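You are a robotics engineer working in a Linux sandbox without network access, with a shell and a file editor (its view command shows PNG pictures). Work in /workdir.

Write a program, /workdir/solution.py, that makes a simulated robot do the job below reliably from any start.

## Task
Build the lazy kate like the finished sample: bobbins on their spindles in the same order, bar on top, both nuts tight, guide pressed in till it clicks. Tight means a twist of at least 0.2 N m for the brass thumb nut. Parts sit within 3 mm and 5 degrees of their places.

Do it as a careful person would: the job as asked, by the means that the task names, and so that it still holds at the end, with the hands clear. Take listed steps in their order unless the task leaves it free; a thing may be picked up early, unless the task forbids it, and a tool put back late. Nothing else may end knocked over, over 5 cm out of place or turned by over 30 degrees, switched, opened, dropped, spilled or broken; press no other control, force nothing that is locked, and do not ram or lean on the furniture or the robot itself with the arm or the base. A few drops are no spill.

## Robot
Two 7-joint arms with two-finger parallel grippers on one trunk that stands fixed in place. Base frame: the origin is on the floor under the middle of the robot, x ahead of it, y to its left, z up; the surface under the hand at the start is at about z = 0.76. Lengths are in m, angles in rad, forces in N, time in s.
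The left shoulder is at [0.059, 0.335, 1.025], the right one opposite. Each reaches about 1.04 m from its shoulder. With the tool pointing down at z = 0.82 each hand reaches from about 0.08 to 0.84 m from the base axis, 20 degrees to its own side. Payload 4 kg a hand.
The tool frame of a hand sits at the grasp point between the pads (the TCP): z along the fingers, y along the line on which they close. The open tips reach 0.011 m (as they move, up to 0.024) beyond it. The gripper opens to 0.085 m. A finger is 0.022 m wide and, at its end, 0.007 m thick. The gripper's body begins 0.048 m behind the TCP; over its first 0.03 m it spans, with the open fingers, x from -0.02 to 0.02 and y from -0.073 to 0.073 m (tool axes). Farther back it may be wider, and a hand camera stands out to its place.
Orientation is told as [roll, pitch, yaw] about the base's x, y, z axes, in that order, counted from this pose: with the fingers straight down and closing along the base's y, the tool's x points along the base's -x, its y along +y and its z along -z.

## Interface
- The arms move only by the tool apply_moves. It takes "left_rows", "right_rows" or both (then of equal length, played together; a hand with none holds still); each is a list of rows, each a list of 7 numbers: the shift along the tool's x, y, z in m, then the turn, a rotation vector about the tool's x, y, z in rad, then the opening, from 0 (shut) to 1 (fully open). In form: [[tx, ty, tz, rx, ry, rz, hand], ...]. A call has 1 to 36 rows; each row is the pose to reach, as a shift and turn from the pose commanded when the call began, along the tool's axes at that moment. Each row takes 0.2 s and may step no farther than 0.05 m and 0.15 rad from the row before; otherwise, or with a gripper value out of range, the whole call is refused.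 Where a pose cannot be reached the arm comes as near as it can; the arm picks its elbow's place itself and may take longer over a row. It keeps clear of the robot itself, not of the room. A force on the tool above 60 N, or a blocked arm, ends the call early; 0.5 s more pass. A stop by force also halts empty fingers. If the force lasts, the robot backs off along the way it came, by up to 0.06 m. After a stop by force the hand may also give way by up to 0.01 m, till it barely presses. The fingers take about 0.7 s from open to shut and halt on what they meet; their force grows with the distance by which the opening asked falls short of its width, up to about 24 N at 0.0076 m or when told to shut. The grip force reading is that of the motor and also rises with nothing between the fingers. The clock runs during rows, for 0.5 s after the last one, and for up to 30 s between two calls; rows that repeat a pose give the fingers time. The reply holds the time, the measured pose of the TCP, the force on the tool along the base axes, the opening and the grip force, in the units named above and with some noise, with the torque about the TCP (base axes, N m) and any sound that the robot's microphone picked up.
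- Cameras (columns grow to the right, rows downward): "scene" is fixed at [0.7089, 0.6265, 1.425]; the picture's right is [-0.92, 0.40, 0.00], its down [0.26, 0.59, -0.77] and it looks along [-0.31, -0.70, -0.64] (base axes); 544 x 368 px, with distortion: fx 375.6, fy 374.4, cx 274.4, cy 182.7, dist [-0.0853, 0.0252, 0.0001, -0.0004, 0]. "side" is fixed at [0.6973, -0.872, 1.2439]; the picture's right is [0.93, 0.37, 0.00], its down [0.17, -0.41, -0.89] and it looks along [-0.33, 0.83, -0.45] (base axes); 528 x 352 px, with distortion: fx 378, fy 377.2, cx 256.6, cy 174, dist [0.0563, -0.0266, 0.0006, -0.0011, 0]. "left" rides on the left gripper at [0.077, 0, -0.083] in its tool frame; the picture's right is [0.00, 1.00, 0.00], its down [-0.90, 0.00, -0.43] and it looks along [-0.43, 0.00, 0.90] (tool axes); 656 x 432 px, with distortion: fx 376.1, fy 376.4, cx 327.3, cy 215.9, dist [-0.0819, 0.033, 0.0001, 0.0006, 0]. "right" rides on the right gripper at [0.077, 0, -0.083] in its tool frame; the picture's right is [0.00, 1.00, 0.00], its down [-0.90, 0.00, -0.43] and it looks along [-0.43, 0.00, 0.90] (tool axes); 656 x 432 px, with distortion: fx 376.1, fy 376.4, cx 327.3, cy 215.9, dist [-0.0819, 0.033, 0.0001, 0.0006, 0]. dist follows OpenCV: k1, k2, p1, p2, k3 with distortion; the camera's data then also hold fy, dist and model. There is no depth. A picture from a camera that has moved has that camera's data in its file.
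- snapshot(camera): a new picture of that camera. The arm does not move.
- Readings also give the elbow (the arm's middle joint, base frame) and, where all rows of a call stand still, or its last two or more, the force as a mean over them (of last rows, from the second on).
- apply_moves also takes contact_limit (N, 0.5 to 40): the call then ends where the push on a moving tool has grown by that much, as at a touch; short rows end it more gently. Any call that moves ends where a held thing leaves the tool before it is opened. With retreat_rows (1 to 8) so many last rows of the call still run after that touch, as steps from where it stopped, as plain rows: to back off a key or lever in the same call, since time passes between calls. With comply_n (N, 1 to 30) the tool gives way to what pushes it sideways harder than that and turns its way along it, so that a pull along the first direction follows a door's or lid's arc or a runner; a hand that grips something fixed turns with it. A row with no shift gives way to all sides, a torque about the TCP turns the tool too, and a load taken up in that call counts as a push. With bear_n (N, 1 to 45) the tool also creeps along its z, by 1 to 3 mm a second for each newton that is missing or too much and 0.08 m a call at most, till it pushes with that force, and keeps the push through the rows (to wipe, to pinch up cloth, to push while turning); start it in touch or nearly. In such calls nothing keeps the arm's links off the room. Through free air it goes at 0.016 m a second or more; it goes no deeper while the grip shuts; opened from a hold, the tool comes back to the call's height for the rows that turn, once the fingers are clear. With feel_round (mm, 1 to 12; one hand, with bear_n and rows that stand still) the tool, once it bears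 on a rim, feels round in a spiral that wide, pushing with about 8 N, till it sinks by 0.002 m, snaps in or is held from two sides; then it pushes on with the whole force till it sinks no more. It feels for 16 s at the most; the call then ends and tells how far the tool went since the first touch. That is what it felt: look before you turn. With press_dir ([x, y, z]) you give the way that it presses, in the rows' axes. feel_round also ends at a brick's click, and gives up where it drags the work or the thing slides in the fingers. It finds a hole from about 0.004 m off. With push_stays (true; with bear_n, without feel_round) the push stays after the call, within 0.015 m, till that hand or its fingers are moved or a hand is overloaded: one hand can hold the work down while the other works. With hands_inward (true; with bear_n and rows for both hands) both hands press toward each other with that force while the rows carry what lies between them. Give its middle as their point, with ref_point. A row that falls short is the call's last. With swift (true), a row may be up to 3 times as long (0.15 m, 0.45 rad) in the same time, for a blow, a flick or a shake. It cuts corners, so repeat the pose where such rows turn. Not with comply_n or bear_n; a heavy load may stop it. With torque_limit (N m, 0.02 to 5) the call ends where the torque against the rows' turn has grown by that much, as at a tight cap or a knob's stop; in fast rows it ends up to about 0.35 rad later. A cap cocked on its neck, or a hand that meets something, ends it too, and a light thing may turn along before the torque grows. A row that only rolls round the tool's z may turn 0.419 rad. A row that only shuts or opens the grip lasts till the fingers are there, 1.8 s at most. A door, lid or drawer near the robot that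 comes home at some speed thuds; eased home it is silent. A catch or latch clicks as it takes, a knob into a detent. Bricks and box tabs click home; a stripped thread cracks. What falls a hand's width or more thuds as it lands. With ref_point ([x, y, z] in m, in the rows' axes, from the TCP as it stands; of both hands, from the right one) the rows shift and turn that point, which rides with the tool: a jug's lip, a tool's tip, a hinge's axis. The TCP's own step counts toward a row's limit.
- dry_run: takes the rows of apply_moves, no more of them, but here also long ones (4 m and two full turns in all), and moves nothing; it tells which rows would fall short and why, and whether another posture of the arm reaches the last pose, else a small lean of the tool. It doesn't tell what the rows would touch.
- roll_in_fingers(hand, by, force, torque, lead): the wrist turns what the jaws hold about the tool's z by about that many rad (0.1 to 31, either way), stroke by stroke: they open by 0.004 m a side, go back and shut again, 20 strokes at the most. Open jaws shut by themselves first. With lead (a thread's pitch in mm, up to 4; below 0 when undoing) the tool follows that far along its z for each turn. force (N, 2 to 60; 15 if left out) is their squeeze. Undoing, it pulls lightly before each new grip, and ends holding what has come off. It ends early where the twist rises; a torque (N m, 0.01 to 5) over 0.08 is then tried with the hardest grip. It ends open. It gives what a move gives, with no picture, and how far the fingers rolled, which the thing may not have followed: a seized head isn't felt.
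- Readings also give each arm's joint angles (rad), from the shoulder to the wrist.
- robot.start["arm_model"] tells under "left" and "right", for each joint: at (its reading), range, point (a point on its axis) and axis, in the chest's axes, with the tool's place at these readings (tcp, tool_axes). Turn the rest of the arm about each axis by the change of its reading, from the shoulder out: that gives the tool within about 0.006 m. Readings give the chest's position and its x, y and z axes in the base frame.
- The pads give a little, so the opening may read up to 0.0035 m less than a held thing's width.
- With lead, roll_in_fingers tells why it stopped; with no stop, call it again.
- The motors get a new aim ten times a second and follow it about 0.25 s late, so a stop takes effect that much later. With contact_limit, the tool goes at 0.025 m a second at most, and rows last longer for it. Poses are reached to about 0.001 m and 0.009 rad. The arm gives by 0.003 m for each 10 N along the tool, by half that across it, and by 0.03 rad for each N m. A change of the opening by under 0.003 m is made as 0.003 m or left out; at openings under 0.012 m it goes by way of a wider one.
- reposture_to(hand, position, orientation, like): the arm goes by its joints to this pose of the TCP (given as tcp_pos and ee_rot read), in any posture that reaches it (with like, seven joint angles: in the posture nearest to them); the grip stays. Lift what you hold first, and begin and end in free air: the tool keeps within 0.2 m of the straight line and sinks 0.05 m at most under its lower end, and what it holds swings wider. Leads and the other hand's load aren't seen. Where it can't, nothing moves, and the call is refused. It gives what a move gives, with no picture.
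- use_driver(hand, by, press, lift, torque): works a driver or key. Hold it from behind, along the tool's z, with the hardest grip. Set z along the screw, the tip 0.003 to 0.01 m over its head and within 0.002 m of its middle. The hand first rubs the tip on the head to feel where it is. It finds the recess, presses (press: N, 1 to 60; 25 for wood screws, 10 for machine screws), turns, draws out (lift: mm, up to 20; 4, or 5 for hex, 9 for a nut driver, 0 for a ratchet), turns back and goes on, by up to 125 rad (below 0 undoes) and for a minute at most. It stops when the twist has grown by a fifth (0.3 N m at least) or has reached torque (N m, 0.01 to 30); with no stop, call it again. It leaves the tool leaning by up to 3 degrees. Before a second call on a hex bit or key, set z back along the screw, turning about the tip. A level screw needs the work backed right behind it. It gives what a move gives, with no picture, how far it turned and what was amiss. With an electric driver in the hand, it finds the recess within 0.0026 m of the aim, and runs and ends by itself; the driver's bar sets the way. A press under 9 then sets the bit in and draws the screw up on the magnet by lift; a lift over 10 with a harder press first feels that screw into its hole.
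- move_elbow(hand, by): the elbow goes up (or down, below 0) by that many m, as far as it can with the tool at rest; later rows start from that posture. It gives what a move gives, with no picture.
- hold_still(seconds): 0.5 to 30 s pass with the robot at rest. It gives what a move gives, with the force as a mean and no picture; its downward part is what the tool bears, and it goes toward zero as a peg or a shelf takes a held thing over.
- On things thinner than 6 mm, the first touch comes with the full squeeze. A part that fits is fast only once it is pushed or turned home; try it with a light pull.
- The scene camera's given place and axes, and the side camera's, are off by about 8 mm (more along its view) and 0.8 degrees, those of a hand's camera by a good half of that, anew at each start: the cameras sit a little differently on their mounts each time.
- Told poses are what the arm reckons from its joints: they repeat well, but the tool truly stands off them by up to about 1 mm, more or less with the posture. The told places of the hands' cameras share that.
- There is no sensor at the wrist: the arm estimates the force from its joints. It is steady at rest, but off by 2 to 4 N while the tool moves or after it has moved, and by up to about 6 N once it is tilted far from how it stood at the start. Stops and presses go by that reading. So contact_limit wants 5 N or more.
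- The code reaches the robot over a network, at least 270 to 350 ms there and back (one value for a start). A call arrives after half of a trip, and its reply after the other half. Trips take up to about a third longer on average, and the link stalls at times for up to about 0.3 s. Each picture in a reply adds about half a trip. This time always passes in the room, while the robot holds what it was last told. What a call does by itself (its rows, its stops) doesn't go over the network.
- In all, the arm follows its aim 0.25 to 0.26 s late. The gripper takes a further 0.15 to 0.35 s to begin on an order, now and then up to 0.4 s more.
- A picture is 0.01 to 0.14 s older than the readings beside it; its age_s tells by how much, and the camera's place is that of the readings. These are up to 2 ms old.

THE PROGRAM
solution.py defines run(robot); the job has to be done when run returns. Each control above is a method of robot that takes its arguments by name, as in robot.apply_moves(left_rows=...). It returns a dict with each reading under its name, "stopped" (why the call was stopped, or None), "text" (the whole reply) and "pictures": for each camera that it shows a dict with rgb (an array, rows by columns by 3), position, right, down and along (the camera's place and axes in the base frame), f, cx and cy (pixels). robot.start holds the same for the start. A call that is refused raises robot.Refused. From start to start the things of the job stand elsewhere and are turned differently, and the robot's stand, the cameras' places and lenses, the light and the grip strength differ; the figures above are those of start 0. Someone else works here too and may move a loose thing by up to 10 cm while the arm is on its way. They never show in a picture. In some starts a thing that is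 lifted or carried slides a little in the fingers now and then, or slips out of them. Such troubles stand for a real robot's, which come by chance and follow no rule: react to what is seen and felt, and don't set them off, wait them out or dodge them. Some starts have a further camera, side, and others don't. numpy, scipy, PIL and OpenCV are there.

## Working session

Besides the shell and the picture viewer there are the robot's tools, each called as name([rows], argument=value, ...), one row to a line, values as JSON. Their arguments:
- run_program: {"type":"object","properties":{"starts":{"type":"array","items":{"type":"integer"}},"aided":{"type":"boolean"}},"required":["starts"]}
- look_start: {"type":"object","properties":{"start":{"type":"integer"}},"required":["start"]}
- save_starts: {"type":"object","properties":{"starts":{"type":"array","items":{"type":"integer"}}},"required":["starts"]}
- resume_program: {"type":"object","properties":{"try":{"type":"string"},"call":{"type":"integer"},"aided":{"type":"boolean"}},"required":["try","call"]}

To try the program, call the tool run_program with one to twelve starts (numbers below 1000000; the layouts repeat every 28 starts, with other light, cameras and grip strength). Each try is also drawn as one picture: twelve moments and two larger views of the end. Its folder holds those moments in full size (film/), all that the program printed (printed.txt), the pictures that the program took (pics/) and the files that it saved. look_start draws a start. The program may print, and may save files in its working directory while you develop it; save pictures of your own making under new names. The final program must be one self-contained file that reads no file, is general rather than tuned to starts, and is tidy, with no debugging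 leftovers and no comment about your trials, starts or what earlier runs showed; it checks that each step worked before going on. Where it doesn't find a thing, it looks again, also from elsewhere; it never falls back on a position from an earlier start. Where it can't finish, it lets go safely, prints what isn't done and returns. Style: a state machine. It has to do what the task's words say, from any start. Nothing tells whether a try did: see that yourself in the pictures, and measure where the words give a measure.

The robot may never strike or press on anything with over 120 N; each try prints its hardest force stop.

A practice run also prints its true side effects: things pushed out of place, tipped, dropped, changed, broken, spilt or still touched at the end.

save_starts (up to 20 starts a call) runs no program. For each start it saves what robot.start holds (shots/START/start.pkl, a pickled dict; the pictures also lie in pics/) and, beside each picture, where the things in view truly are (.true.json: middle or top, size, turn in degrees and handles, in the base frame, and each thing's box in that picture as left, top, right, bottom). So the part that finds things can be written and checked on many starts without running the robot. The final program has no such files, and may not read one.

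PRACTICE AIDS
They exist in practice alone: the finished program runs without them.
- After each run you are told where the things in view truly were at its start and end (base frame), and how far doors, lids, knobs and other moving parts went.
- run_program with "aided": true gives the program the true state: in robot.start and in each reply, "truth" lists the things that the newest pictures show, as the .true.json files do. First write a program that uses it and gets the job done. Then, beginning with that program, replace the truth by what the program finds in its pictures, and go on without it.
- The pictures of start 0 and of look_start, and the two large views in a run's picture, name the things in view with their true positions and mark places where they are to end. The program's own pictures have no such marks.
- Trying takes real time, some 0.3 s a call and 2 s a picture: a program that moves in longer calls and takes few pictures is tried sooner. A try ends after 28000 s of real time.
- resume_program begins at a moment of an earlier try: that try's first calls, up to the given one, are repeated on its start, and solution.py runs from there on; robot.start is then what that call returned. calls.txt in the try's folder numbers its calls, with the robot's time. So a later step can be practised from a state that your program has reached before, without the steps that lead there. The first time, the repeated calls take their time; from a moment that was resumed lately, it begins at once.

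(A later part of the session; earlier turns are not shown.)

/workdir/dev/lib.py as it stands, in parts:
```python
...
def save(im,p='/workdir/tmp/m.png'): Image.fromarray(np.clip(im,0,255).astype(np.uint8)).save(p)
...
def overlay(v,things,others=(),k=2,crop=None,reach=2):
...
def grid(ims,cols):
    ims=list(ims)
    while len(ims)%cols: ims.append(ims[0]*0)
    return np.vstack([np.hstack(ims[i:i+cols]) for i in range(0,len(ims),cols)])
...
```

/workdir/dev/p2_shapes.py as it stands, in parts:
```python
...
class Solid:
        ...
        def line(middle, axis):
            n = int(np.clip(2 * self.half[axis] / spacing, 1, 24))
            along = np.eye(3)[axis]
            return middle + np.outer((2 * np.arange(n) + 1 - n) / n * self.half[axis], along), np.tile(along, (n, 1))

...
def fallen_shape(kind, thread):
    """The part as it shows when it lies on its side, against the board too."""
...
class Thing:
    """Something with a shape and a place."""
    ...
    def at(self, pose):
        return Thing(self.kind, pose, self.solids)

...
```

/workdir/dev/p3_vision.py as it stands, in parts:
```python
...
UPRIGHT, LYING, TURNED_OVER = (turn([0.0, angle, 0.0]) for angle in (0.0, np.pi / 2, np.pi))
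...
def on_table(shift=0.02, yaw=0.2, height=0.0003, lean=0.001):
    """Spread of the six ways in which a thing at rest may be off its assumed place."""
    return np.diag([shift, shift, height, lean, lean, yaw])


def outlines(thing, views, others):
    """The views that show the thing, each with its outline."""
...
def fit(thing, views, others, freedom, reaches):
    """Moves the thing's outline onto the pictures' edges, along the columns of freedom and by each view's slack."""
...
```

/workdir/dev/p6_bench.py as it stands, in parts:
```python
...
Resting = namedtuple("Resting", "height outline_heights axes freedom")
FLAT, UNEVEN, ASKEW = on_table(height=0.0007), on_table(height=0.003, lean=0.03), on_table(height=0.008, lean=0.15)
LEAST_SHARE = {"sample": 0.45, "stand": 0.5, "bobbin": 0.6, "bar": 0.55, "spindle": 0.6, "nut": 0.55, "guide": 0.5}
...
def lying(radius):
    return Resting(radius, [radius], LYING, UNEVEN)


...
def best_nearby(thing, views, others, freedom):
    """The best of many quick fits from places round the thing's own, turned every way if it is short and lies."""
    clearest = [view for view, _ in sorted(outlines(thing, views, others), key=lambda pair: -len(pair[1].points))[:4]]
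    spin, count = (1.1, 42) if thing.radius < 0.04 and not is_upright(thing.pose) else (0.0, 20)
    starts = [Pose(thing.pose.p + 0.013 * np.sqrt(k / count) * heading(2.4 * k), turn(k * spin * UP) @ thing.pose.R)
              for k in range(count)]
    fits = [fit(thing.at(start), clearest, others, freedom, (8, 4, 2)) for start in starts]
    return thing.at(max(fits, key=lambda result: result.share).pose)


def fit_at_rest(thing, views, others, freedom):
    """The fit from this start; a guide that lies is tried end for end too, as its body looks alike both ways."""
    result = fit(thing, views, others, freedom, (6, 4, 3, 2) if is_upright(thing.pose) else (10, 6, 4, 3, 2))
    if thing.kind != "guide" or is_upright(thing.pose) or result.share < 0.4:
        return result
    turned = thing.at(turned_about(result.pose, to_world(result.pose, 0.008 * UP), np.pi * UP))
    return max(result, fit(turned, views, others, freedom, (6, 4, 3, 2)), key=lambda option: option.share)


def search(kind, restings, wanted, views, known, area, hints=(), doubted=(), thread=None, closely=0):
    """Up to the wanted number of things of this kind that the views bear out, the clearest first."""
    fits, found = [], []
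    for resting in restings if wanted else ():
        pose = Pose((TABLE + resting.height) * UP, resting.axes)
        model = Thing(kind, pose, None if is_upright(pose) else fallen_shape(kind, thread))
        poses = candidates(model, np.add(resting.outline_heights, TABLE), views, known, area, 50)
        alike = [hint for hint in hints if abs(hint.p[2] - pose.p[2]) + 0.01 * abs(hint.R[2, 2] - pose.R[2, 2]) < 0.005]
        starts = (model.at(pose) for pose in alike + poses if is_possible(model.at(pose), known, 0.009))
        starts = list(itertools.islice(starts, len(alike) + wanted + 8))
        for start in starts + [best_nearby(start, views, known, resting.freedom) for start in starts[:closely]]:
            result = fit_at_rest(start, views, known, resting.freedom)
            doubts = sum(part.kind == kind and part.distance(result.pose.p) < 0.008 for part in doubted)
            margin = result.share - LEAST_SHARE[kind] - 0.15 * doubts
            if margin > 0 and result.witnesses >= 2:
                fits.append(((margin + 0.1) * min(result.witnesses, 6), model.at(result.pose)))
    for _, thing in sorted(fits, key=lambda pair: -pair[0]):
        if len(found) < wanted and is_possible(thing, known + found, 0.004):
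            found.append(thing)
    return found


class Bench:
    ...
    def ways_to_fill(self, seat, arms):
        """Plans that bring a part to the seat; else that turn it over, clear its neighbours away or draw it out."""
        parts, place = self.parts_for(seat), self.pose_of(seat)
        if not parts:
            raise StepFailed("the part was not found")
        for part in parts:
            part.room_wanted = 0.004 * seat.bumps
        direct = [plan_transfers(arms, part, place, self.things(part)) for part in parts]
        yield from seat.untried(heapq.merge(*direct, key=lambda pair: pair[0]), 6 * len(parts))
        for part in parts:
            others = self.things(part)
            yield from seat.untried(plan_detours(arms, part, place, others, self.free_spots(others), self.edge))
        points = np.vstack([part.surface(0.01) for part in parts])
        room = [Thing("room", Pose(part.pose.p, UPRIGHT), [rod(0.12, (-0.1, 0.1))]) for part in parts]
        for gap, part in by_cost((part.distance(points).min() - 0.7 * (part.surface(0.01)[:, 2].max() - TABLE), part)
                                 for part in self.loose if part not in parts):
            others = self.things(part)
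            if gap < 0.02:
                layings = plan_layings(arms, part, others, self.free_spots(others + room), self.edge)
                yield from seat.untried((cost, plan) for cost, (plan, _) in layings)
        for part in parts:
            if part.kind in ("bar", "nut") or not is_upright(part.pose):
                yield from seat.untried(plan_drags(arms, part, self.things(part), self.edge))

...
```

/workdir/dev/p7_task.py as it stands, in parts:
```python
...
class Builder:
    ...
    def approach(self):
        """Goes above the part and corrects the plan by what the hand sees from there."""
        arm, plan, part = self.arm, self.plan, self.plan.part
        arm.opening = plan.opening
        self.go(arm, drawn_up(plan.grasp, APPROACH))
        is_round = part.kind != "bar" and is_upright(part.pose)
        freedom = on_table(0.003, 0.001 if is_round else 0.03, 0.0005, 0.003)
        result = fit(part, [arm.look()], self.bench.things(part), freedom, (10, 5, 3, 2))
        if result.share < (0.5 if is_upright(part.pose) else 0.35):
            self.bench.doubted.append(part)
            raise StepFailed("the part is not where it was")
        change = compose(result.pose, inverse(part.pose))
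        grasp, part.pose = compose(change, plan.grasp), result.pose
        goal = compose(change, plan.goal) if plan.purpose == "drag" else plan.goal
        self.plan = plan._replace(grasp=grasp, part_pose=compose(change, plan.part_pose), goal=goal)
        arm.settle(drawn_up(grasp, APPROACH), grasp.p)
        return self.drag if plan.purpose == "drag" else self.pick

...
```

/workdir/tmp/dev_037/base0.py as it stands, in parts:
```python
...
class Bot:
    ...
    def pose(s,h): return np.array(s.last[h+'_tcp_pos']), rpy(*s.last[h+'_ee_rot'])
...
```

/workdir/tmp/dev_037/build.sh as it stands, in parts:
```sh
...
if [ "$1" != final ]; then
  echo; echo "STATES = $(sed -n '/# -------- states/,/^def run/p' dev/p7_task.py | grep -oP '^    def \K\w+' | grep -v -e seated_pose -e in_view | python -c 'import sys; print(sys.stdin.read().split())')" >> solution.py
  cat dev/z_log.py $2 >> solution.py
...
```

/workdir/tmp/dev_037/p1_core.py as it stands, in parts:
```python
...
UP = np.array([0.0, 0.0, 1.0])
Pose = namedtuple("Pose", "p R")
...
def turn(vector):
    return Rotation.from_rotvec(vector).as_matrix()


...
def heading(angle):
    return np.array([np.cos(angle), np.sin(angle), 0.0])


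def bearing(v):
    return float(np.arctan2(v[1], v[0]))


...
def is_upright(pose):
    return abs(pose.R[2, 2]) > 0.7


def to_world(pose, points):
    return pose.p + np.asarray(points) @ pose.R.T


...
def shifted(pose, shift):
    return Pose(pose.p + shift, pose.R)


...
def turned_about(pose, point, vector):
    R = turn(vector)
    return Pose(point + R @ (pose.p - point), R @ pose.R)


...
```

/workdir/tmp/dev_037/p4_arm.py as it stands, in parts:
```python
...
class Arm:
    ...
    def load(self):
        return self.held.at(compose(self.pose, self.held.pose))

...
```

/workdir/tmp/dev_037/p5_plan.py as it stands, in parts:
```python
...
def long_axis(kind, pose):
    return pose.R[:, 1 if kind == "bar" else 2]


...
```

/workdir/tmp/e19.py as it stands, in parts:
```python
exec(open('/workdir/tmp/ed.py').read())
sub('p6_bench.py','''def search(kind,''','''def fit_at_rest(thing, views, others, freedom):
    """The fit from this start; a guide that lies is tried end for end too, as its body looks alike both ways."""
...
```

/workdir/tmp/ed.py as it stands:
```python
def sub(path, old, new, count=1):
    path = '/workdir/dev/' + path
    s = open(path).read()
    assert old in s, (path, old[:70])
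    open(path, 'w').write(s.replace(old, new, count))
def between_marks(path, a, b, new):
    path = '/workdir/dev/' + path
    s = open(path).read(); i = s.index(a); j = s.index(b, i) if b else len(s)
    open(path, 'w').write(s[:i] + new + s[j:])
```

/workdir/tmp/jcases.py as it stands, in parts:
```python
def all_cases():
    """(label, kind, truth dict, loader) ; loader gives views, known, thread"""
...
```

```bash
cd /workdir; cat dev/lib.py; cat tmp/h4.py; cat tmp/jcases.py; cat tmp/j2.py
```

```text
import sys,glob,pickle,time,os; sys.path.insert(0,'/workdir')
from PIL import Image
for _f in sorted(glob.glob('/workdir/dev/p[1-7]_*.py')): exec(compile(open(_f).read(),_f,'exec'))
np.set_printoptions(precision=4,suppress=True,linewidth=200)
def save(im,p='/workdir/tmp/m.png'): Image.fromarray(np.clip(im,0,255).astype(np.uint8)).save(p)
def tool_pose(r,h): return Pose(np.array(r[h+'_tcp_pos']),Rotation.from_euler('xyz',r[h+'_ee_rot']).as_matrix()@np.diag([-1.,1,-1]))
def mm(v): return '('+','.join('%.1f'%x for x in np.asarray(v)*1000)+')'
def rundir(run): return glob.glob(f'/workdir/runs/*{run}')[-1]
def load_view(f,err=None):
    s=pickle.load(open(f,'rb')); h=s['cam']; r=s['read']
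    v=View(s['pic'],s['err'] if err is None else err[h],Thing('gripper',tool_pose(r,h),gripper_shape(r[h+'_gripper_width']))); v.name=os.path.basename(f)[4:-4]; v.hand=h; v.truth=s['truth']; v.read=r
    v.things=[Thing(k,Pose(*p)) for k,p in s.get('things',[])]; v.arms=s.get('arms'); return v
def snap(run,n,err=None): return load_view(glob.glob(rundir(run)+'/snap%03d*.pkl'%n)[0],err)
def load_run(run,upto=16):
    err={'left':np.zeros(6),'right':np.zeros(6)}; T=[]
    V=[load_view(f,err) for f in sorted(glob.glob(rundir(run)+'/snap*.pkl'))[:upto]]
    for v in V:
        for t in v.truth or []:
            if not any(o['name']==t['name'] and o['centre']==t['centre'] for o in T): T.append(t)
    return V,T,err
def hands_of(v):
    out={}
    for n,(p,w,held) in v.arms.items():
        out[n]=(Thing('gripper',Pose(*p),gripper_shape(w)), held and Thing(held[0],compose(Pose(*p),Pose(*held[1]))))
    return out
def overlay(v,things,others=(),k=2,crop=None,reach=2):
    im=cv2.resize(v.rgb,None,fx=k,fy=k,interpolation=cv2.INTER_CUBIC).clip(0,255).astype(np.uint8)
    for t in things:
        for m in match(t,[v],[x for x in [*things,*others] if x is not t],reach):
            uv=v.project(to_world(t.pose,m.outline.points)); ok=m.found&(norm(uv-m.edge)<1)
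            for p,g in zip(uv,ok): cv2.circle(im,tuple(np.round(((p+.5)*k-.5)*16).astype(int)),18,(0,255,0) if g else (255,0,0),-1,cv2.LINE_AA,4)
    if crop is not None:
        c=v.project(crop[0])*k; w,h=crop[1]; im=cv2.getRectSubPix(im,(w,h),tuple(map(float,c)))
    return cv2.putText(im,v.name,(5,18),0,0.5,(0,255,0),1)
def grid(ims,cols):
    ims=list(ims)
    while len(ims)%cols: ims.append(ims[0]*0)
    return np.vstack([np.hstack(ims[i:i+cols]) for i in range(0,len(ims),cols)])
RUNS=['013_start%d'%i for i in (113,114,116,117,119,120,122,124,126,128,130,139)]
def tru(T,name): return [np.array(t['centre']) for t in T if name in t['name']]
def load_state(path):
    class L(pickle.Unpickler):
        def persistent_load(self,k): return None if k in('robot','none') else globals()[k]
    b=Builder.__new__(Builder); b.__dict__.update(L(open(path,'rb')).load()); return b
def stock(s,n,run='027'):
    d=pickle.load(open(f'/workdir/runs/{run}_start{s}/stock{n:02d}.pkl','rb')); d['views']=[snap(f'{run}_start{s}',k) for k in d['snaps']]
    d['fixed']=[Thing(k,Pose(*p)) for k,p in d['fixed']]; return d
def best_view(views,c):
    ok=[v for v in views if v.contains(v.project(c),70) and v.uncovered([v.gripper],0,7)[tuple(v.project(c)[::-1].astype(int))]] or views
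    return min(ok,key=lambda v:norm((v.camera.p-c)[:2])+0.5*norm(v.camera.p-c))
exec(open('/workdir/dev/lib.py').read())
# the two search stages on every first sighting of a fallen part
if not os.path.exists('tmp/cases2.pkl'):
    cases=[]
    for d_ in sorted(glob.glob('runs/027_start*')+glob.glob('runs/035_start*')):
        run,s=d_[5:8],int(d_.split('start')[1]); seen=[]
        for f in sorted(glob.glob(d_+'/stock*.pkl')):
            d=pickle.load(open(f,'rb')); n=int(f[-6:-4])
            for k,t in d['truth']:
                c=np.array(t['centre'])
                odd=t['tilt']>10 and not (k=='bar' and t['tilt']>170) or (k in('nut','bar') and c[2]>0.78) or (k=='bobbin' and c[2]>0.83)
                if odd and 0.7<c[2]<0.9 and not any(norm(c-o)<0.01 for o in seen) and not (k=='spindle' and t['tilt']<10): cases.append((run,s,n,k,t))
                seen.append(c)
    pickle.dump(cases,open('tmp/cases2.pkl','wb'))
cases=pickle.load(open('tmp/cases2.pkl','rb')); sel=sys.argv[2:]
cs=[c for c in cases if not sel or c[3] in sel or '%d/%d'%c[1:3] in sel]
for run,s,n,k,t in cs[int(sys.argv[1])::2]:
    d=stock(s,n,run); c=np.array(t['centre']); views=d['views']; t0=time.process_time()
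    others=[np.array(o['centre']) for kk,o in d['truth'] if o is not t and o['centre']!=t['centre']]
    known=[x for x in d['fixed'] if abs(x.pose.p[1])<2]+[Thing(kk,Pose(*p)) for kk,p in d['loose'] if any(norm(p[0]-o)<0.01 for o in others)]
    base=known[0]; area=(base.pose.p[0]+np.array([-0.245,0.2]),WORK_AREA[1])
    thread=d['threads'][['blue','yellow','red'].index(t['name'].split()[0])] if k=='bobbin' else None
    if k=='bobbin' and thread is None: continue
    if k=='bobbin': thread=200*unit(thread)
    found=search(k,LAID_OUT[k],1,views,known,area); stage=1
    if not found: found=search(k,LAID_OUT[k]+FALLEN[k],1,views,known,area,(),(),thread,3); stage=2
    def tell(f):
        tilt=np.degrees(np.arccos(f.pose.R[2,2])); e=abs(tilt-t['tilt'])
        if k not in('nut','guide'): e=min(e,abs(180-tilt-t['tilt']))
        return ('ok' if norm(f.pose.p-c)<0.005 and e<15 else 'WRONG')+' %s %d'%(mm(f.pose.p-c),tilt)
    print('%d/%d %s t%d z%.3f: stage %d'%(s,n,k[:3],t['tilt'],c[2]-TABLE,stage),tell(found[0]) if found else 'NONE','%.0fs'%(time.process_time()-t0),flush=True)
def all_cases():
    """(label, kind, truth dict, loader) ; loader gives views, known, thread"""
    out=[]
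    for run,s,n,k,t in pickle.load(open('/workdir/tmp/cases2.pkl','rb')):
        def load(run=run,s=s,n=n,k=k,t=t):
            d=stock(s,n,run)
            others=[np.array(o['centre']) for kk,o in d['truth'] if o['centre']!=t['centre']]
            known=[x for x in d['fixed'] if abs(x.pose.p[1])<2]+[Thing(kk,Pose(*p)) for kk,p in d['loose'] if any(norm(p[0]-o)<0.01 for o in others)]
            thread=d['threads'][['blue','yellow','red'].index(t['name'].split()[0])] if k=='bobbin' else None
            return d['views'],known,None if thread is None else 200*unit(thread)
        out.append(('%d/%d'%(s,n),k,t,load))
    for run,k,c,tilt,state,firsts in (('037_start368','nut',[0.565,-0.137,0.797],0,'0511',(84,96,108,120,132)),('037_start360','guide',[0.761,0.159,0.788],0,'0677',(91,104,117,129,141))):
        for first in firsts:
            def load(run=run,k=k,state=state,first=first):
                b=load_state(rundir(run)+'/state%s_choose.pkl'%state)
                return [snap(run,n) for n in range(first,first+12)],[x for x in b.bench.things() if x not in b.bench.loose or x.kind!=k],None
            out.append(('%s/%d'%(run[-3:],first),k,dict(centre=c,tilt=tilt),load))
    return out
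exec(open('/workdir/dev/lib.py').read())
# first surveys again, against what the runs found
for d in sorted(glob.glob('runs/028_*')+glob.glob('runs/03[67]_*'))[int(sys.argv[1])::2]:
    run=os.path.basename(d); f=sorted(glob.glob(d+'/state*_choose.pkl'))[0]; b=load_state(f); err={a.name:a.mount_error for a in b.arms}
    names=sorted(glob.glob(d+'/snap*.pkl')); first=[n for n in names if 'find_base' in n][:2]
    last=next(i for i,n in enumerate(names) if 'pick' in n); views=[load_view(n,err) for n in names[2:last]][-16:]
    old=b.bench; t0=time.process_time()
    new=Bench(); new.find_base([load_view(n) for n in first]); e0=norm(new.base.pose.p-old.base.pose.p)
    new.base=old.base; new.take_stock(views); msg=[]
    for t in old.fixtures+old.loose:
        e=min([norm(t.pose.p-x.pose.p) for x in new.fixtures+new.loose if x.kind==t.kind],default=9)
        if e>0.0015: msg.append('%s %.4f'%(t.kind,e))
    print(run,'base %.3f'%e0,len(old.loose),len(new.loose),[len(new.parts_for(s)) for s in new.seats[3:6]],msg,'%.0fs'%(time.process_time()-t0),flush=True)
```

```bash
cd /workdir; cp -r dev tmp/dev_038; for d in runs/038_*; do echo "== $d"; cut -c1-120 $d/chaos.txt | grep -v found | awk '!s[$2 $4 $5 $6 $7]++' | head -14; done
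```

```text
== runs/038_start392
[78] DROP right spindle at [-0.03   0.085] h 0.108
[182] DROP middle spindle at [-0.058  0.085] h 0.059
[310]   FALSE spindle [-0.004  0.024  0.02 ]
[310]   MISS 4 wooden spindle [0.002 0.023] z0.034 tilt 90 share 0.00
[546] DROP right bobbin at [-0.024  0.042] h 0.188
[589]   MISS 10 wooden spindle [0.009 0.026] z0.034 tilt 90 share 0.00
[707]   MISS 11 yellow bobbin [-0.003 -0.003] z0.086 tilt 4 share 0.00
[919]   MISS 16 red bobbin [-0.139  0.137] z0.049 tilt 0 share 0.00
[931] DROP top bar at [-0.107 -0.183] h 0.054
[975]   FALSE bar [-0.114 -0.209 -0.02 ]
[975]   FALSE nut [-0.168  0.023  0.003]
[975]   MISS 17 brass thumb nut [-0.122 -0.118] z0.008 tilt 0 share 0.00
[975]   MISS 17 top bar [-0.113 -0.204] z0.017 tilt 5 share 0.00
[1117]   MISS 19 top bar [-0.004  0.001] z0.163 tilt 8 share 0.00
== runs/038_start395
[149] DROP left spindle at [-0.077  0.321] h 0.056
[301] DROP right bobbin at [-0.087  0.243] h 0.056
[389] DROP middle bobbin at [-0.11   0.357] h 0.056
[481] DROP left bobbin at [-0.053  0.076] h 0.181
[523]   MISS 6 red bobbin [-0.233  0.049] z-0.734 tilt 90 share 0.00
[735]   MISS 11 red bobbin [-0.234  0.049] z-0.734 tilt 90 share 0.00
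[858] DROP left nut at [-0.034  0.089] h 0.184
== runs/038_start397
[204] DROP right bobbin at [-0.    -0.068] h 0.182
== runs/038_start400
[79] DROP right spindle at [-0.    -0.045] h 0.187
[469] GIVEN UP left spindle chaos drop
[507]   MISS 8 wooden spindle [ 0.12  -0.082] z0.005 tilt 90 share 0.00
[523] DROP right bobbin at [-0.011 -0.035] h 0.180
[615] DROP middle bobbin at [-0.073  0.252] h 0.056
[744] DROP right nut at [-0.01  -0.121] h 0.189
[786]   MISS 11 wooden spindle [ 0.119 -0.082] z0.005 tilt 90 share 0.00
[786]   MISS 11 red bobbin [-0.163  0.187] z0.049 tilt 0 share 0.00
[863]   MISS 12 red bobbin [-0.162  0.187] z0.049 tilt 0 share 0.00
[961]   MISS 14 brass thumb nut [-0.03  -0.152] z0.008 tilt 180 share 0.00
[1004]   FALSE nut [-0.035 -0.143  0.006]
[1053]   MISS 16 brass thumb nut [-0.031 -0.152] z0.008 tilt 180 share 0.00
[1199]   MISS 19 red bobbin [-0.164  0.184] z0.049 tilt 0 share 0.00
[1250]   MISS 20 red bobbin [-0.164  0.182] z0.049 tilt 0 share 0.00
== runs/038_start402
[238] DROP middle bobbin at [-0.022  0.06 ] h 0.188
[355] DROP top bar at [-0.021 -0.011] h 0.187
[399]   MISS 3 top bar [-0.064 -0.018] z0.042 tilt 90 share 0.00
[443]   MISS 4 top bar [-0.064 -0.017] z0.042 tilt 90 share 0.00
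[575]   MISS 7 top bar [-0.065 -0.017] z0.042 tilt 90 share 0.00
[664]   MISS 9 brass thumb nut [-0.107 -0.345] z0.008 tilt 0 share 0.00
[664]   MISS 9 brass thumb nut [-0.11  -0.182] z0.008 tilt 0 share 0.00
[752]   MISS 10 top bar [-0.068 -0.019] z0.042 tilt 90 share 0.00
== runs/038_start404
[76] DROP right spindle at [-0.082  0.205] h 0.056
[120]   FALSE spindle [-0.064  0.155 -0.009]
[120]   MISS 2 wooden spindle [-0.062  0.154] z0.026 tilt 72 share 0.00
[237] DROP right bobbin at [-0.029  0.373] h 0.056
[416] DROP left bobbin at [-0.125  0.144] h 0.034
[537] DROP right nut at [-0.018 -0.112] h 0.188
== runs/038_start407
[78] DROP right spindle at [-0.001 -0.044] h 0.189
[446] GIVEN UP left spindle the part cannot be reached
[484]   MISS 8 red bobbin [-0.172  0.469] z0.049 tilt 0 share 0.00
[484]   MISS 8 wooden spindle [-0.014 -0.094] z0.034 tilt 90 share 0.00
[501] DROP right bobbin at [-0.06  -0.003] h 0.066
[545]   MISS 9 wooden spindle [-0.014 -0.093] z0.034 tilt 90 share 0.00
[628]   FALSE bobbin [ 0.008 -0.07   0.051]
[628]   MISS 10 blue bobbin [ 0.002 -0.069] z0.087 tilt 3 share 0.00
[869] DROP middle bobbin at [-0.022  0.037] h 0.182
[1000]   FALSE bobbin [0.005 0.005 0.052]
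[1000]   MISS 17 yellow bobbin [0.002 0.002] z0.086 tilt 4 share 0.00
[1090]   FALSE bobbin [0.005 0.005 0.053]
[1090]   MISS 18 yellow bobbin [0.001 0.002] z0.086 tilt 4 share 0.00
[1179]   MISS 19 wooden spindle [-0.017  0.067] z0.034 tilt 90 share 0.00
== runs/038_start409
[112] DROP middle spindle at [-0.014  0.034] h 0.056
[157]   FALSE spindle [ 0.152  0.064 -0.02 ]
[157]   MISS 2 wooden spindle [0.153 0.064] z0.005 tilt 90 share 0.00
[242]   FALSE spindle [ 0.162  0.059 -0.033]
[292]   FALSE spindle [ 0.15   0.063 -0.017]
[594] DROP right nut at [-0.116 -0.268] h 0.014
[636]   MISS 9 red bobbin [-0.149  0.157] z0.049 tilt 0 share 0.00
[681] DROP left nut at [-0.048  0.083] h 0.171
== runs/038_start412
[77] DROP right spindle at [-0.    -0.068] h 0.074
[296]   FALSE spindle [ 0.029 -0.138  0.01 ]
[296]   MISS 4 wooden spindle [ 0.031 -0.142] z0.034 tilt 90 share 0.00
[433]   FALSE spindle [ 0.029 -0.137  0.008]
[616] GIVEN UP left spindle the part cannot be reached
[669] DROP right bobbin at [-0.089  0.204] h 0.041
[865]   MISS 14 blue bobbin [-0.003 -0.066] z0.087 tilt 4 share 0.00
[998]   MISS 17 blue bobbin [-0.003 -0.067] z0.087 tilt 4 share 0.00
[1058] DROP middle bobbin at [-0.03   0.058] h 0.126
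[1148] DROP top bar at [-0.009 -0.008] h 0.189
[1192]   MISS 20 red bobbin [-0.174  0.188] z0.049 tilt 0 share 0.00
[1306]   MISS 22 red bobbin [-0.173  0.242] z0.049 tilt 0 share 0.00
[1354]   MISS 23 top bar [-0.137 -0.028] z0.013 tilt 90 share 0.00
[1557]   MISS 27 brass thumb nut [-0.145 -0.325] z0.008 tilt 0 share 0.00
== runs/038_start415
[170] DROP left spindle at [-0.006  0.182] h 0.106
[328] DROP left bobbin at [-0.112  0.247] h 0.014
[450] DROP right nut at [-0.106  0.023] h 0.053
== runs/038_start417
[107] DROP middle spindle at [-0.049  0.171] h 0.057
[151]   FALSE spindle [-0.028  0.155 -0.022]
[151]   MISS 2 wooden spindle [-0.016  0.151] z0.005 tilt 90 share 0.00
[239]   FALSE spindle [-0.026  0.159 -0.022]
[239]   MISS 3 wooden spindle [-0.014  0.155] z0.005 tilt 90 share 0.00
[294]   FALSE spindle [-0.023  0.144  0.001]
[294]   MISS 4 wooden spindle [-0.015  0.151] z0.005 tilt 90 share 0.00
[342]   FALSE spindle [ 0.136 -0.225 -0.022]
[524] DROP middle bobbin at [-0.007  0.01 ] h 0.182
[615] DROP top bar at [-0.037 -0.058] h 0.189
[659]   MISS 10 red bobbin [-0.194  0.286] z0.049 tilt 0 share 0.00
[739] DROP left nut at [-0.118 -0.032] h 0.015
[829] DROP thread guide at [-0.058  0.   ] h 0.055
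[972]   MISS 14 white thread guide [-0.037 -0.025] z0.039 tilt 90 share 0.00
== runs/038_start418
[80] DROP right spindle at [-0.    -0.068] h 0.074
[173] DROP left spindle at [-0.052  0.08 ] h 0.056
[265] DROP right bobbin at [-0.    -0.068] h 0.181
[417] DROP top bar at [-0.126 -0.057] h 0.036
```

```bash
cd /workdir; python - <<'E'
import pickle
cs=pickle.load(open('tmp/cases2.pkl','rb'))
from collections import defaultdict
D=defaultdict(list)
for run,s,n,k,t in cs: D[k].append('%d/%d:t%d,z%.0f'%(s,n,t['tilt'],1000*(t['centre'][2]-0.76)))
for k in D: print(k,len(D[k]),' '.join(D[k]))
E
cat tmp/h4n_0.txt tmp/h4n_1.txt | wc -l
```

```text
spindle 83 196/2:t90,z5 196/3:t90,z5 196/9:t90,z5 198/2:t90,z34 198/3:t90,z34 200/2:t90,z34 200/3:t90,z5 201/2:t90,z5 201/4:t75,z23 201/5:t90,z5 203/2:t90,z34 203/3:t90,z5 203/3:t90,z34 204/3:t79,z19 204/4:t90,z34 205/5:t90,z34 208/2:t90,z5 208/3:t91,z36 208/4:t90,z5 211/2:t90,z34 211/3:t90,z5 211/4:t90,z34 216/2:t90,z34 216/3:t90,z34 216/4:t90,z5 221/2:t90,z34 221/3:t90,z34 221/3:t90,z5 221/4:t109,z27 221/4:t90,z34 221/5:t90,z5 221/8:t90,z34 223/2:t90,z5 223/3:t90,z5 309/2:t90,z5 309/3:t90,z5 309/4:t90,z5 311/2:t90,z34 314/2:t90,z5 314/3:t90,z5 314/4:t90,z5 318/2:t90,z5 318/5:t92,z35 319/3:t90,z5 319/5:t90,z5 321/2:t90,z34 321/3:t90,z5 322/2:t90,z5 322/3:t90,z34 322/4:t90,z5 322/5:t90,z5 322/6:t90,z5 322/7:t90,z5 322/8:t90,z5 322/9:t90,z5 322/10:t90,z5 324/2:t90,z5 324/3:t90,z34 324/4:t90,z5 324/9:t90,z5 325/2:t90,z5 325/3:t90,z34 325/4:t90,z5 325/5:t90,z5 326/2:t90,z5 326/3:t90,z5 327/2:t90,z5 327/4:t90,z5 392/2:t90,z34 392/3:t90,z5 400/2:t90,z5 400/3:t90,z5 400/5:t90,z5 400/7:t90,z5 404/2:t72,z26 407/2:t90,z34 409/2:t90,z5 412/2:t90,z34 412/3:t90,z34 412/5:t90,z34 415/2:t90,z5 417/2:t90,z5 418/3:t90,z5
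bobbin 44 196/9:t96,z30 196/15:t109,z40 200/9:t0,z78 200/10:t13,z82 200/11:t3,z87 201/6:t0,z78 201/8:t0,z78 203/9:t90,z26 203/10:t90,z55 204/6:t0,z78 204/7:t90,z26 204/13:t90,z26 204/13:t109,z40 205/6:t0,z78 205/7:t90,z26 208/5:t0,z78 211/5:t90,z55 211/6:t90,z25 216/10:t90,z26 216/16:t96,z31 221/6:t90,z26 221/8:t112,z42 309/5:t0,z78 309/6:t0,z78 311/4:t87,z52 311/5:t0,z78 311/6:t0,z78 314/6:t0,z78 318/8:t90,z26 319/6:t90,z25 319/7:t0,z78 322/12:t90,z26 322/13:t90,z54 324/12:t90,z26 326/11:t0,z78 327/7:t0,z78 329/3:t90,z55 329/4:t0,z78 329/5:t90,z25 395/4:t0,z81 397/2:t93,z34 402/2:t0,z78 404/3:t90,z26 418/4:t90,z26
nut 12 196/18:t39,z11 216/18:t90,z14 216/19:t0,z37 309/8:t180,z8 309/9:t90,z14 321/17:t0,z37 322/16:t180,z8 324/21:t0,z37 326/13:t180,z8 326/14:t90,z13 329/11:t0,z37 404/6:t0,z37
bar 12 198/13:t90,z13 201/9:t0,z36 203/11:t180,z36 208/13:t0,z36 211/8:t0,z36 221/14:t128,z15 223/12:t90,z13 318/17:t180,z36 319/8:t90,z13 322/14:t90,z13 329/6:t90,z13 402/3:t90,z42
guide 25 198/19:t90,z10 200/2:t90,z10 200/25:t90,z9 204/3:t90,z9 204/7:t90,z10 216/23:t90,z39 221/20:t90,z10 223/1:t90,z9 223/18:t90,z39 309/15:t180,z28 311/7:t90,z10 314/17:t90,z10 318/18:t90,z10 319/13:t124,z22 321/18:t90,z10 322/23:t90,z10 322/24:t90,z10 322/25:t90,z9 322/27:t90,z10 325/9:t90,z10 327/15:t90,z10 329/18:t90,z39 400/3:t90,z10 415/2:t90,z10 415/5:t90,z9
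151
```

```bash
cd /workdir; cat > tmp/e20.py <<'E'
exec(open('/workdir/tmp/ed.py').read())
sub('p7_task.py', '''        if result.share < (0.5 if is_upright(part.pose) else 0.35):
            self.bench''', '''        if result.points < 25:
            result = result._replace(pose=part.pose)
        elif result.share < (0.5 if is_upright(part.pose) else 0.35):
            self.bench''')
sub('p6_bench.py', 'return Resting(radius, [radius], LYING, UNEVEN)', 'return Resting(radius, [radius], LYING, on_table(height=0.0007, lean=0.005))')
sub('p6_bench.py', '''            margin = result.share - LEAST_SHARE[kind] - 0.15 * doubts
            if margin > 0 and result.witnesses >= 2:
                fits.append(((margin + 0.1) * min(result.witnesses, 6), model.at(result.pose)))
''', '''            margin, weight = result.share - LEAST_SHARE[kind], 0.5 ** doubts * (0.6 if resting.freedom is ASKEW else 1)
            if margin > (0.0 if closely else 0.15 * doubts) and result.witnesses >= 2:
                fits.append((weight * (margin + 0.1) * min(result.witnesses, 6), model.at(result.pose)))
''')
sub('p6_bench.py', '''        for part in parts:
            part.room_wanted''', '''        parts = [part for part in parts if not is_upright(part.pose)] or parts
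        for part in parts:
            part.room_wanted''')
E
python tmp/e20.py; awk 'length>120' dev/p*.py; (python tmp/h4.py 0 spindle > tmp/h4p_0.txt 2>&1 &) ; timeout 560 python tmp/h4.py 1 spindle > tmp/h4p_1.txt 2>&1; cat tmp/h4p_?.txt | wc -l;  grep -v ' ok ' tmp/h4p_?.txt
```

```text
28
tmp/h4p_0.txt:198/3 spi t90 z0.034: stage 2 WRONG (31.8,-129.6,-0.7) 90 37s
tmp/h4p_1.txt:196/3 spi t90 z0.005: stage 2 WRONG (-14.1,-21.0,0.5) 89 36s
```

```bash
cd /workdir; pkill -f h4.py; cat tmp/h4n_?.txt | grep -v ' ok ' ; cat tmp/h4p_?.txt | awk '{print $1,$3,$4,$6,$7,$8,$10}' | head -30
```

```text
200/10 bob t13 z0.082: stage 2 WRONG (-9.8,-0.1,-2.0) 0 32s
326/2 spi t90 z0.005: stage 2 WRONG (1.4,-15.8,6.8) 89 24s
327/4 spi t90 z0.005: stage 1 WRONG (-295.7,-627.3,74.9) 1 1s
329/18 gui t90 z0.039: stage 2 WRONG (2.6,-15.5,-1.1) 92 44s
196/3 spi t90 z0.005: stage 2 WRONG (-14.2,-21.3,1.5) 90 26s
196/18 nut t39 z0.011: stage 1 WRONG (-0.6,3.7,-3.1) 0 6s
198/3 spi t90 z0.034: stage 2 WRONG (31.6,-129.4,-0.8) 90 29s
200/11 bob t3 z0.087: stage 2 WRONG (4.7,0.7,-5.4) 0 29s
204/3 gui t90 z0.009: stage 2 WRONG (193.1,311.1,15.6) 61 63s
204/13 bob t90 z0.026: stage 2 WRONG (0.1,-171.3,14.0) 70 49s
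221/4 spi t90 z0.034: stage 2 WRONG (111.3,-91.1,-10.8) 70 39s
309/4 spi t90 z0.005: stage 1 WRONG (-0.2,219.3,75.9) 2 2s
319/13 gui t124 z0.022: stage 1 WRONG (-0.0,-0.3,-5.3) 124 8s
322/9 spi t90 z0.005: stage 2 WRONG (-2.1,-1.1,6.4) 86 29s
324/2 spi t90 z0.005: stage 2 WRONG (8.5,-29.1,4.4) 89 31s
196/2 t90 z0.005: 2 ok (0.7,0.3,-0.6) 35s
196/9 t90 z0.005: 2 ok (-1.0,-2.3,0.6) 37s
198/3 t90 z0.034: 2 WRONG (31.8,-129.6,-0.7) 37s
200/3 t90 z0.005: 2 ok (0.4,0.3,-1.5) 36s
201/4 t75 z0.023: 2 ok (2.7,0.1,-0.8) 38s
203/2 t90 z0.034: 2 ok (1.2,-0.5,0.1) 33s
203/3 t90 z0.034: 2 ok (2.1,-0.4,-0.3) 38s
204/4 t90 z0.034: 2 ok (-1.0,-0.2,-0.7) 38s
208/2 t90 z0.005: 2 ok (-0.3,0.0,0.5) 35s
208/4 t90 z0.005: 2 ok (-0.3,-0.7,-0.3) 39s
211/3 t90 z0.005: 2 ok (0.5,0.8,-0.5) 41s
216/2 t90 z0.034: 2 ok (0.2,-0.2,0.4) 37s
216/4 t90 z0.005: 2 ok (0.2,0.6,-0.4) 40s
221/3 t90 z0.034: 2 ok (0.3,-1.4,-0.7) 38s
221/4 t109 z0.027: 2 ok (2.3,-0.1,-3.8) 37s
196/3 t90 z0.005: 2 WRONG (-14.1,-21.0,0.5) 36s
198/2 t90 z0.034: 2 ok (0.7,-0.6,-0.5) 38s
200/2 t90 z0.034: 2 ok (1.0,-1.1,0.4) 35s
201/2 t90 z0.005: 2 ok (0.3,-0.6,0.6) 33s
201/5 t90 z0.005: 2 ok (-0.0,-1.3,0.0) 37s
203/3 t90 z0.005: 2 ok (1.8,-1.0,0.5) 34s
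204/3 t79 z0.019: 2 ok (-0.6,-0.5,-0.4) 36s
205/5 t90 z0.034: 2 ok (-0.3,0.6,-0.3) 36s
208/3 t91 z0.036: 2 ok (0.3,0.9,-1.2) 36s
211/2 t90 z0.034: 2 ok (0.4,-0.0,0.2) 38s
211/4 t90 z0.034: 2 ok (0.5,-0.3,1.4) 42s
216/3 t90 z0.034: 2 ok (-0.3,0.5,0.3) 40s
221/2 t90 z0.034: 2 ok (-0.1,-0.2,-0.4) 35s
221/3 t90 z0.005: 2 ok (-0.2,0.4,-1.7) 38s
```

```bash
cd /workdir; cat > tmp/e21.py <<'E'
exec(open('/workdir/tmp/ed.py').read())
sub('p6_bench.py', '''    starts = [Pose(thing.pose.p + 0.013 * np.sqrt(k / count) * heading(2.4 * k), turn(k * spin * UP) @ thing.pose.R)
              for k in range(count)]
''', '''    axis = long_axis(thing.kind, thing.pose) * (thing.radius > 0.07)
    spread = 0.013 * (np.eye(3) + 1.5 * np.outer(axis, axis))
    starts = [Pose(thing.pose.p + spread @ heading(2.4 * k) * np.sqrt(k / count), turn(k * spin * UP) @ thing.pose.R)
              for k in range(count)]
''')
E
python tmp/e21.py; awk 'length>120' dev/p*.py; C="196/3 198/3 326/2 324/2 322/9 392/2 392/3 404/2 409/2 412/2 412/3 412/5 417/2 402/3 221/4"; (python tmp/h4.py 0 $C > tmp/h4p_0.txt 2>&1 &) ; timeout 560 python tmp/h4.py 1 $C > tmp/h4p_1.txt 2>&1; sleep 20; cat tmp/h4p_?.txt
```

```text
196/3 spi t90 z0.005: stage 2 WRONG (-14.1,-21.0,0.5) 89 38s
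221/4 spi t109 z0.027: stage 2 ok (2.4,-0.1,-3.9) 70 38s
322/9 spi t90 z0.005: stage 2 ok (0.9,0.1,1.2) 90 42s
326/2 spi t90 z0.005: stage 2 WRONG (4.1,-14.7,1.6) 90 38s
392/3 spi t90 z0.005: stage 2 ok (-0.2,-0.2,-0.4) 90 39s
404/2 spi t72 z0.026: stage 2 ok (-1.4,1.0,-0.5) 70 39s
412/2 spi t90 z0.034: stage 2 ok (0.6,0.1,1.6) 90 41s
412/5 spi t90 z0.034: stage 2 ok (0.2,0.9,0.4) 90 41s
198/3 spi t90 z0.034: stage 2 WRONG (31.6,-129.5,-0.1) 90 37s
221/4 spi t90 z0.034: stage 2 WRONG (111.4,-91.1,-10.9) 70 40s
324/2 spi t90 z0.005: stage 2 WRONG (9.0,-29.0,3.5) 89 38s
392/2 spi t90 z0.034: stage 2 ok (0.3,-0.1,1.3) 90 38s
402/3 bar t90 z0.042: stage 2 NONE 58s
409/2 spi t90 z0.005: stage 2 ok (-1.2,1.3,2.1) 89 39s
412/3 spi t90 z0.034: stage 2 ok (0.7,1.7,0.3) 90 39s
417/2 spi t90 z0.005: stage 2 WRONG (-10.9,4.4,1.0) 90 37s
```

```bash
cd /workdir; cat > tmp/k1.py <<'E'
exec(open('/workdir/dev/lib.py').read()); exec(open('/workdir/tmp/jcases.py').read())
ims=[]
for lab,err in (('196/3',(-14.1,-21,.5)),('326/2',(4.1,-14.7,1.6)),('324/2',(9,-29,3.5)),('417/2',(-10.9,4.4,1))):
    l,k,t,load=next(c for c in all_cases() if c[0]==lab); views,known,_=load(); c=np.array(t['centre']); err=np.array(err)/1000
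    R=turn(bearing(err)*UP)@LYING; m=Thing(k,Pose(c,R),fallen_shape(k,None)); fr=lying(0.005).freedom
    r0=fit(m,views,known,on_table(0.0005,0.1,0.0005,0.002),(6,4,2,2)); m=m.at(r0.pose)
    print(lab,'rel',(c-known[0].pose.p).round(3),' '.join('%d:%.2f/%d/%d'%(1000*a,*(lambda r:(r.share,r.witnesses,r.share*r.points))(fit(m.at(shifted(m.pose,a*m.pose.R[:,2])),views,known,fr,(4,3,2)))) for a in (-0.02,-0.01,0,0.01,0.02,0.03)))
    vs=sorted(outlines(m,views,known),key=lambda p:-len(p[1].points))[:3]
    ims+=[overlay(v,[m],known,2,(c,(420,300))) for v,_ in vs]
save(grid(ims,3))
E
python tmp/k1.py
```

```text
196/3 rel [-0.095  0.229 -0.024] -20:0.68/9/311 -10:0.72/9/316 0:0.91/9/375 10:0.84/9/299 20:0.88/9/284 30:0.88/9/282
326/2 rel [ 0.198 -0.052 -0.023] -20:0.62/6/219 -10:0.64/6/218 0:0.77/6/244 10:0.76/6/225 20:0.80/6/225 30:0.74/6/184
324/2 rel [ 0.193 -0.039 -0.024] -20:0.63/5/220 -10:0.64/6/214 0:0.74/5/238 10:0.69/6/202 20:0.72/5/192 30:0.78/6/192
417/2 rel [-0.016  0.151 -0.025] -20:0.59/9/330 -10:0.62/10/347 0:0.81/10/372 10:0.81/10/311 20:0.83/10/297 30:0.85/10/298
```

View /workdir/tmp/m.png

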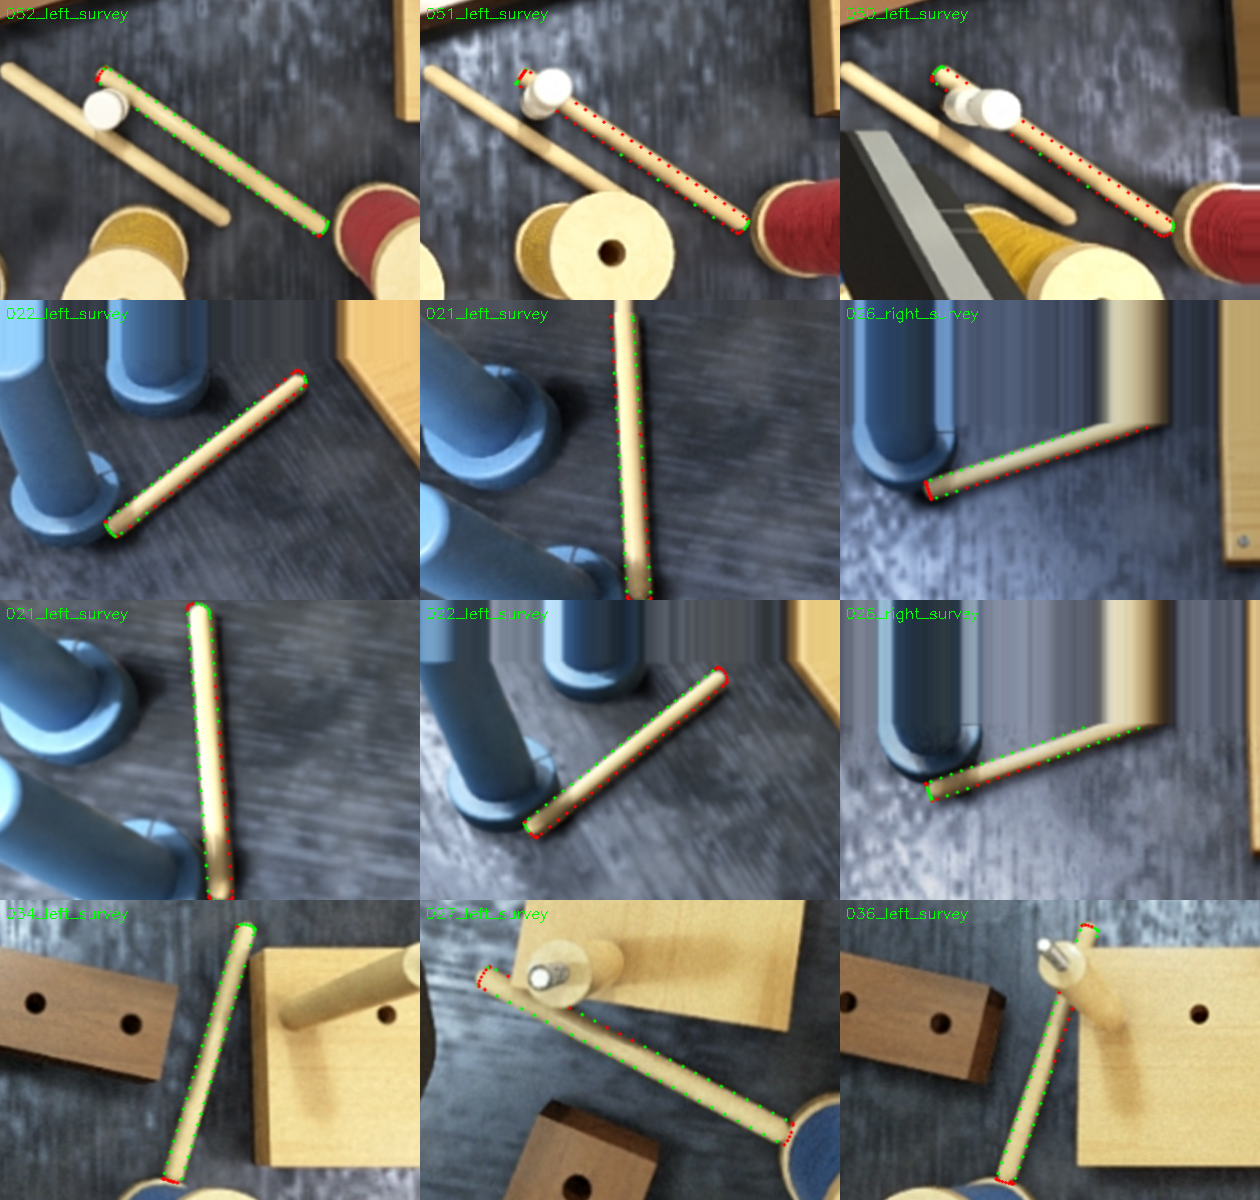

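```bash
cd /workdir; cat > tmp/e22.py <<'E'
exec(open('/workdir/tmp/ed.py').read())
sub('p6_bench.py', '''    axis = long_axis(thing.kind, thing.pose) * (thing.radius > 0.07)
    spread = 0.013 * (np.eye(3) + 1.5 * np.outer(axis, axis))
    starts = [Pose(thing.pose.p + spread @ heading(2.4 * k) * np.sqrt(k / count), turn(k * spin * UP) @ thing.pose.R)
              for k in range(count)]
''', '''    starts = [Pose(thing.pose.p + 0.013 * np.sqrt(k / count) * heading(2.4 * k), turn(k * spin * UP) @ thing.pose.R)
              for k in range(count)]
''')
between_marks('p6_bench.py', 'def fit_at_rest', 'def search', '''def fit_at_rest(thing, views, others, freedom):
    """The fit from this start; when they lie, a guide is tried end for end too and a spindle along its line."""
    first = fit(thing, views, others, freedom, (6, 4, 3, 2) if is_upright(thing.pose) else (10, 6, 4, 3, 2))
    if is_upright(thing.pose) or first.share < 0.45:
        return first
    alike = {"guide": [turned_about(first.pose, to_world(first.pose, 0.008 * UP), np.pi * UP)],
             "spindle": [shifted(first.pose, along * first.pose.R[:, 2]) for along in (-0.024, -0.012, 0.012, 0.024)]}
    fits = [first, *[fit(thing.at(pose), views, others, freedom, (6, 4, 3, 2)) for pose in alike.get(thing.kind, [])]]
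    return max(fits, key=lambda result: result.share * result.points)


''')
E
python tmp/e22.py; awk 'length>120' dev/p*.py; C="196/3 326/2 324/2 417/2 409/2 412/2 404/2 322/9 guide"; (python tmp/h4.py 0 $C > tmp/h4p_0.txt 2>&1 &) ; (python tmp/h4.py 1 $C > tmp/h4p_1.txt 2>&1 &); sleep 500; cat tmp/h4p_?.txt
```

```text
196/3 spi t90 z0.005: stage 2 ok (-0.3,-0.8,-0.4) 89 46s
200/2 gui t90 z0.010: stage 1 ok (2.3,-0.3,-0.8) 90 12s
204/3 gui t90 z0.009: stage 2 ok (-0.5,-0.7,0.8) 89 87s
216/23 gui t90 z0.039: stage 2 ok (-0.3,-0.3,-0.8) 90 63s
223/1 gui t90 z0.009: stage 1 ok (0.4,0.1,1.2) 89 9s
309/15 gui t180 z0.028: stage 1 ok (0.4,0.2,0.3) 179 7s
314/17 gui t90 z0.010: stage 1 ok (-0.8,1.2,-1.4) 89 7s
319/13 gui t124 z0.022: stage 2 ok (0.0,-0.6,-2.3) 125 53s
322/9 spi t90 z0.005: stage 2 ok (0.6,-0.4,1.6) 89 29s
322/24 gui t90 z0.010: stage 1 ok (0.8,1.1,-1.3) 90 7s
322/27 gui t90 z0.010: stage 1 ok (1.3,0.1,-0.9) 90 7s
325/9 gui t90 z0.010: stage 1 ok (-0.6,1.2,-1.2) 90 7s
327/15 gui t90 z0.010: stage 1 ok (-0.2,0.2,-0.5) 90 7s
400/3 gui t90 z0.010: stage 1 ok (1.0,-1.1,-0.7) 89 8s
409/2 spi t90 z0.005: stage 2 ok (-0.9,1.4,1.5) 89 30s
415/2 gui t90 z0.010: stage 1 ok (0.6,1.0,-0.4) 90 8s
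417/2 spi t90 z0.005: stage 2 ok (-0.8,1.3,0.8) 90 30s
198/19 gui t90 z0.010: stage 1 ok (0.1,0.9,-0.5) 90 11s
200/25 gui t90 z0.009: stage 1 ok (0.7,-0.7,0.2) 89 10s
204/7 gui t90 z0.010: stage 1 ok (-0.7,-0.0,-0.5) 89 11s
221/20 gui t90 z0.010: stage 1 ok (-0.3,0.8,-0.7) 89 11s
223/18 gui t90 z0.039: stage 2 ok (-0.8,-0.2,-1.0) 90 86s
311/7 gui t90 z0.010: stage 1 ok (1.5,0.4,-0.2) 89 10s
318/18 gui t90 z0.010: stage 1 ok (0.2,0.1,-0.8) 89 10s
321/18 gui t90 z0.010: stage 1 ok (-0.1,0.2,-1.6) 89 11s
322/23 gui t90 z0.010: stage 1 ok (1.5,0.6,-1.2) 90 11s
322/25 gui t90 z0.009: stage 1 ok (1.2,0.5,0.3) 90 7s
324/2 spi t90 z0.005: stage 2 ok (0.7,-0.3,0.5) 89 29s
326/2 spi t90 z0.005: stage 2 WRONG (4.3,-11.8,-0.1) 89 30s
329/18 gui t90 z0.039: stage 2 ok (0.1,-0.1,-1.5) 90 47s
404/2 spi t72 z0.026: stage 2 ok (-1.5,1.0,-0.2) 70 31s
412/2 spi t90 z0.034: stage 2 ok (0.6,0.0,1.6) 90 30s
415/5 gui t90 z0.009: stage 1 ok (-0.1,-0.1,0.4) 90 7s
```

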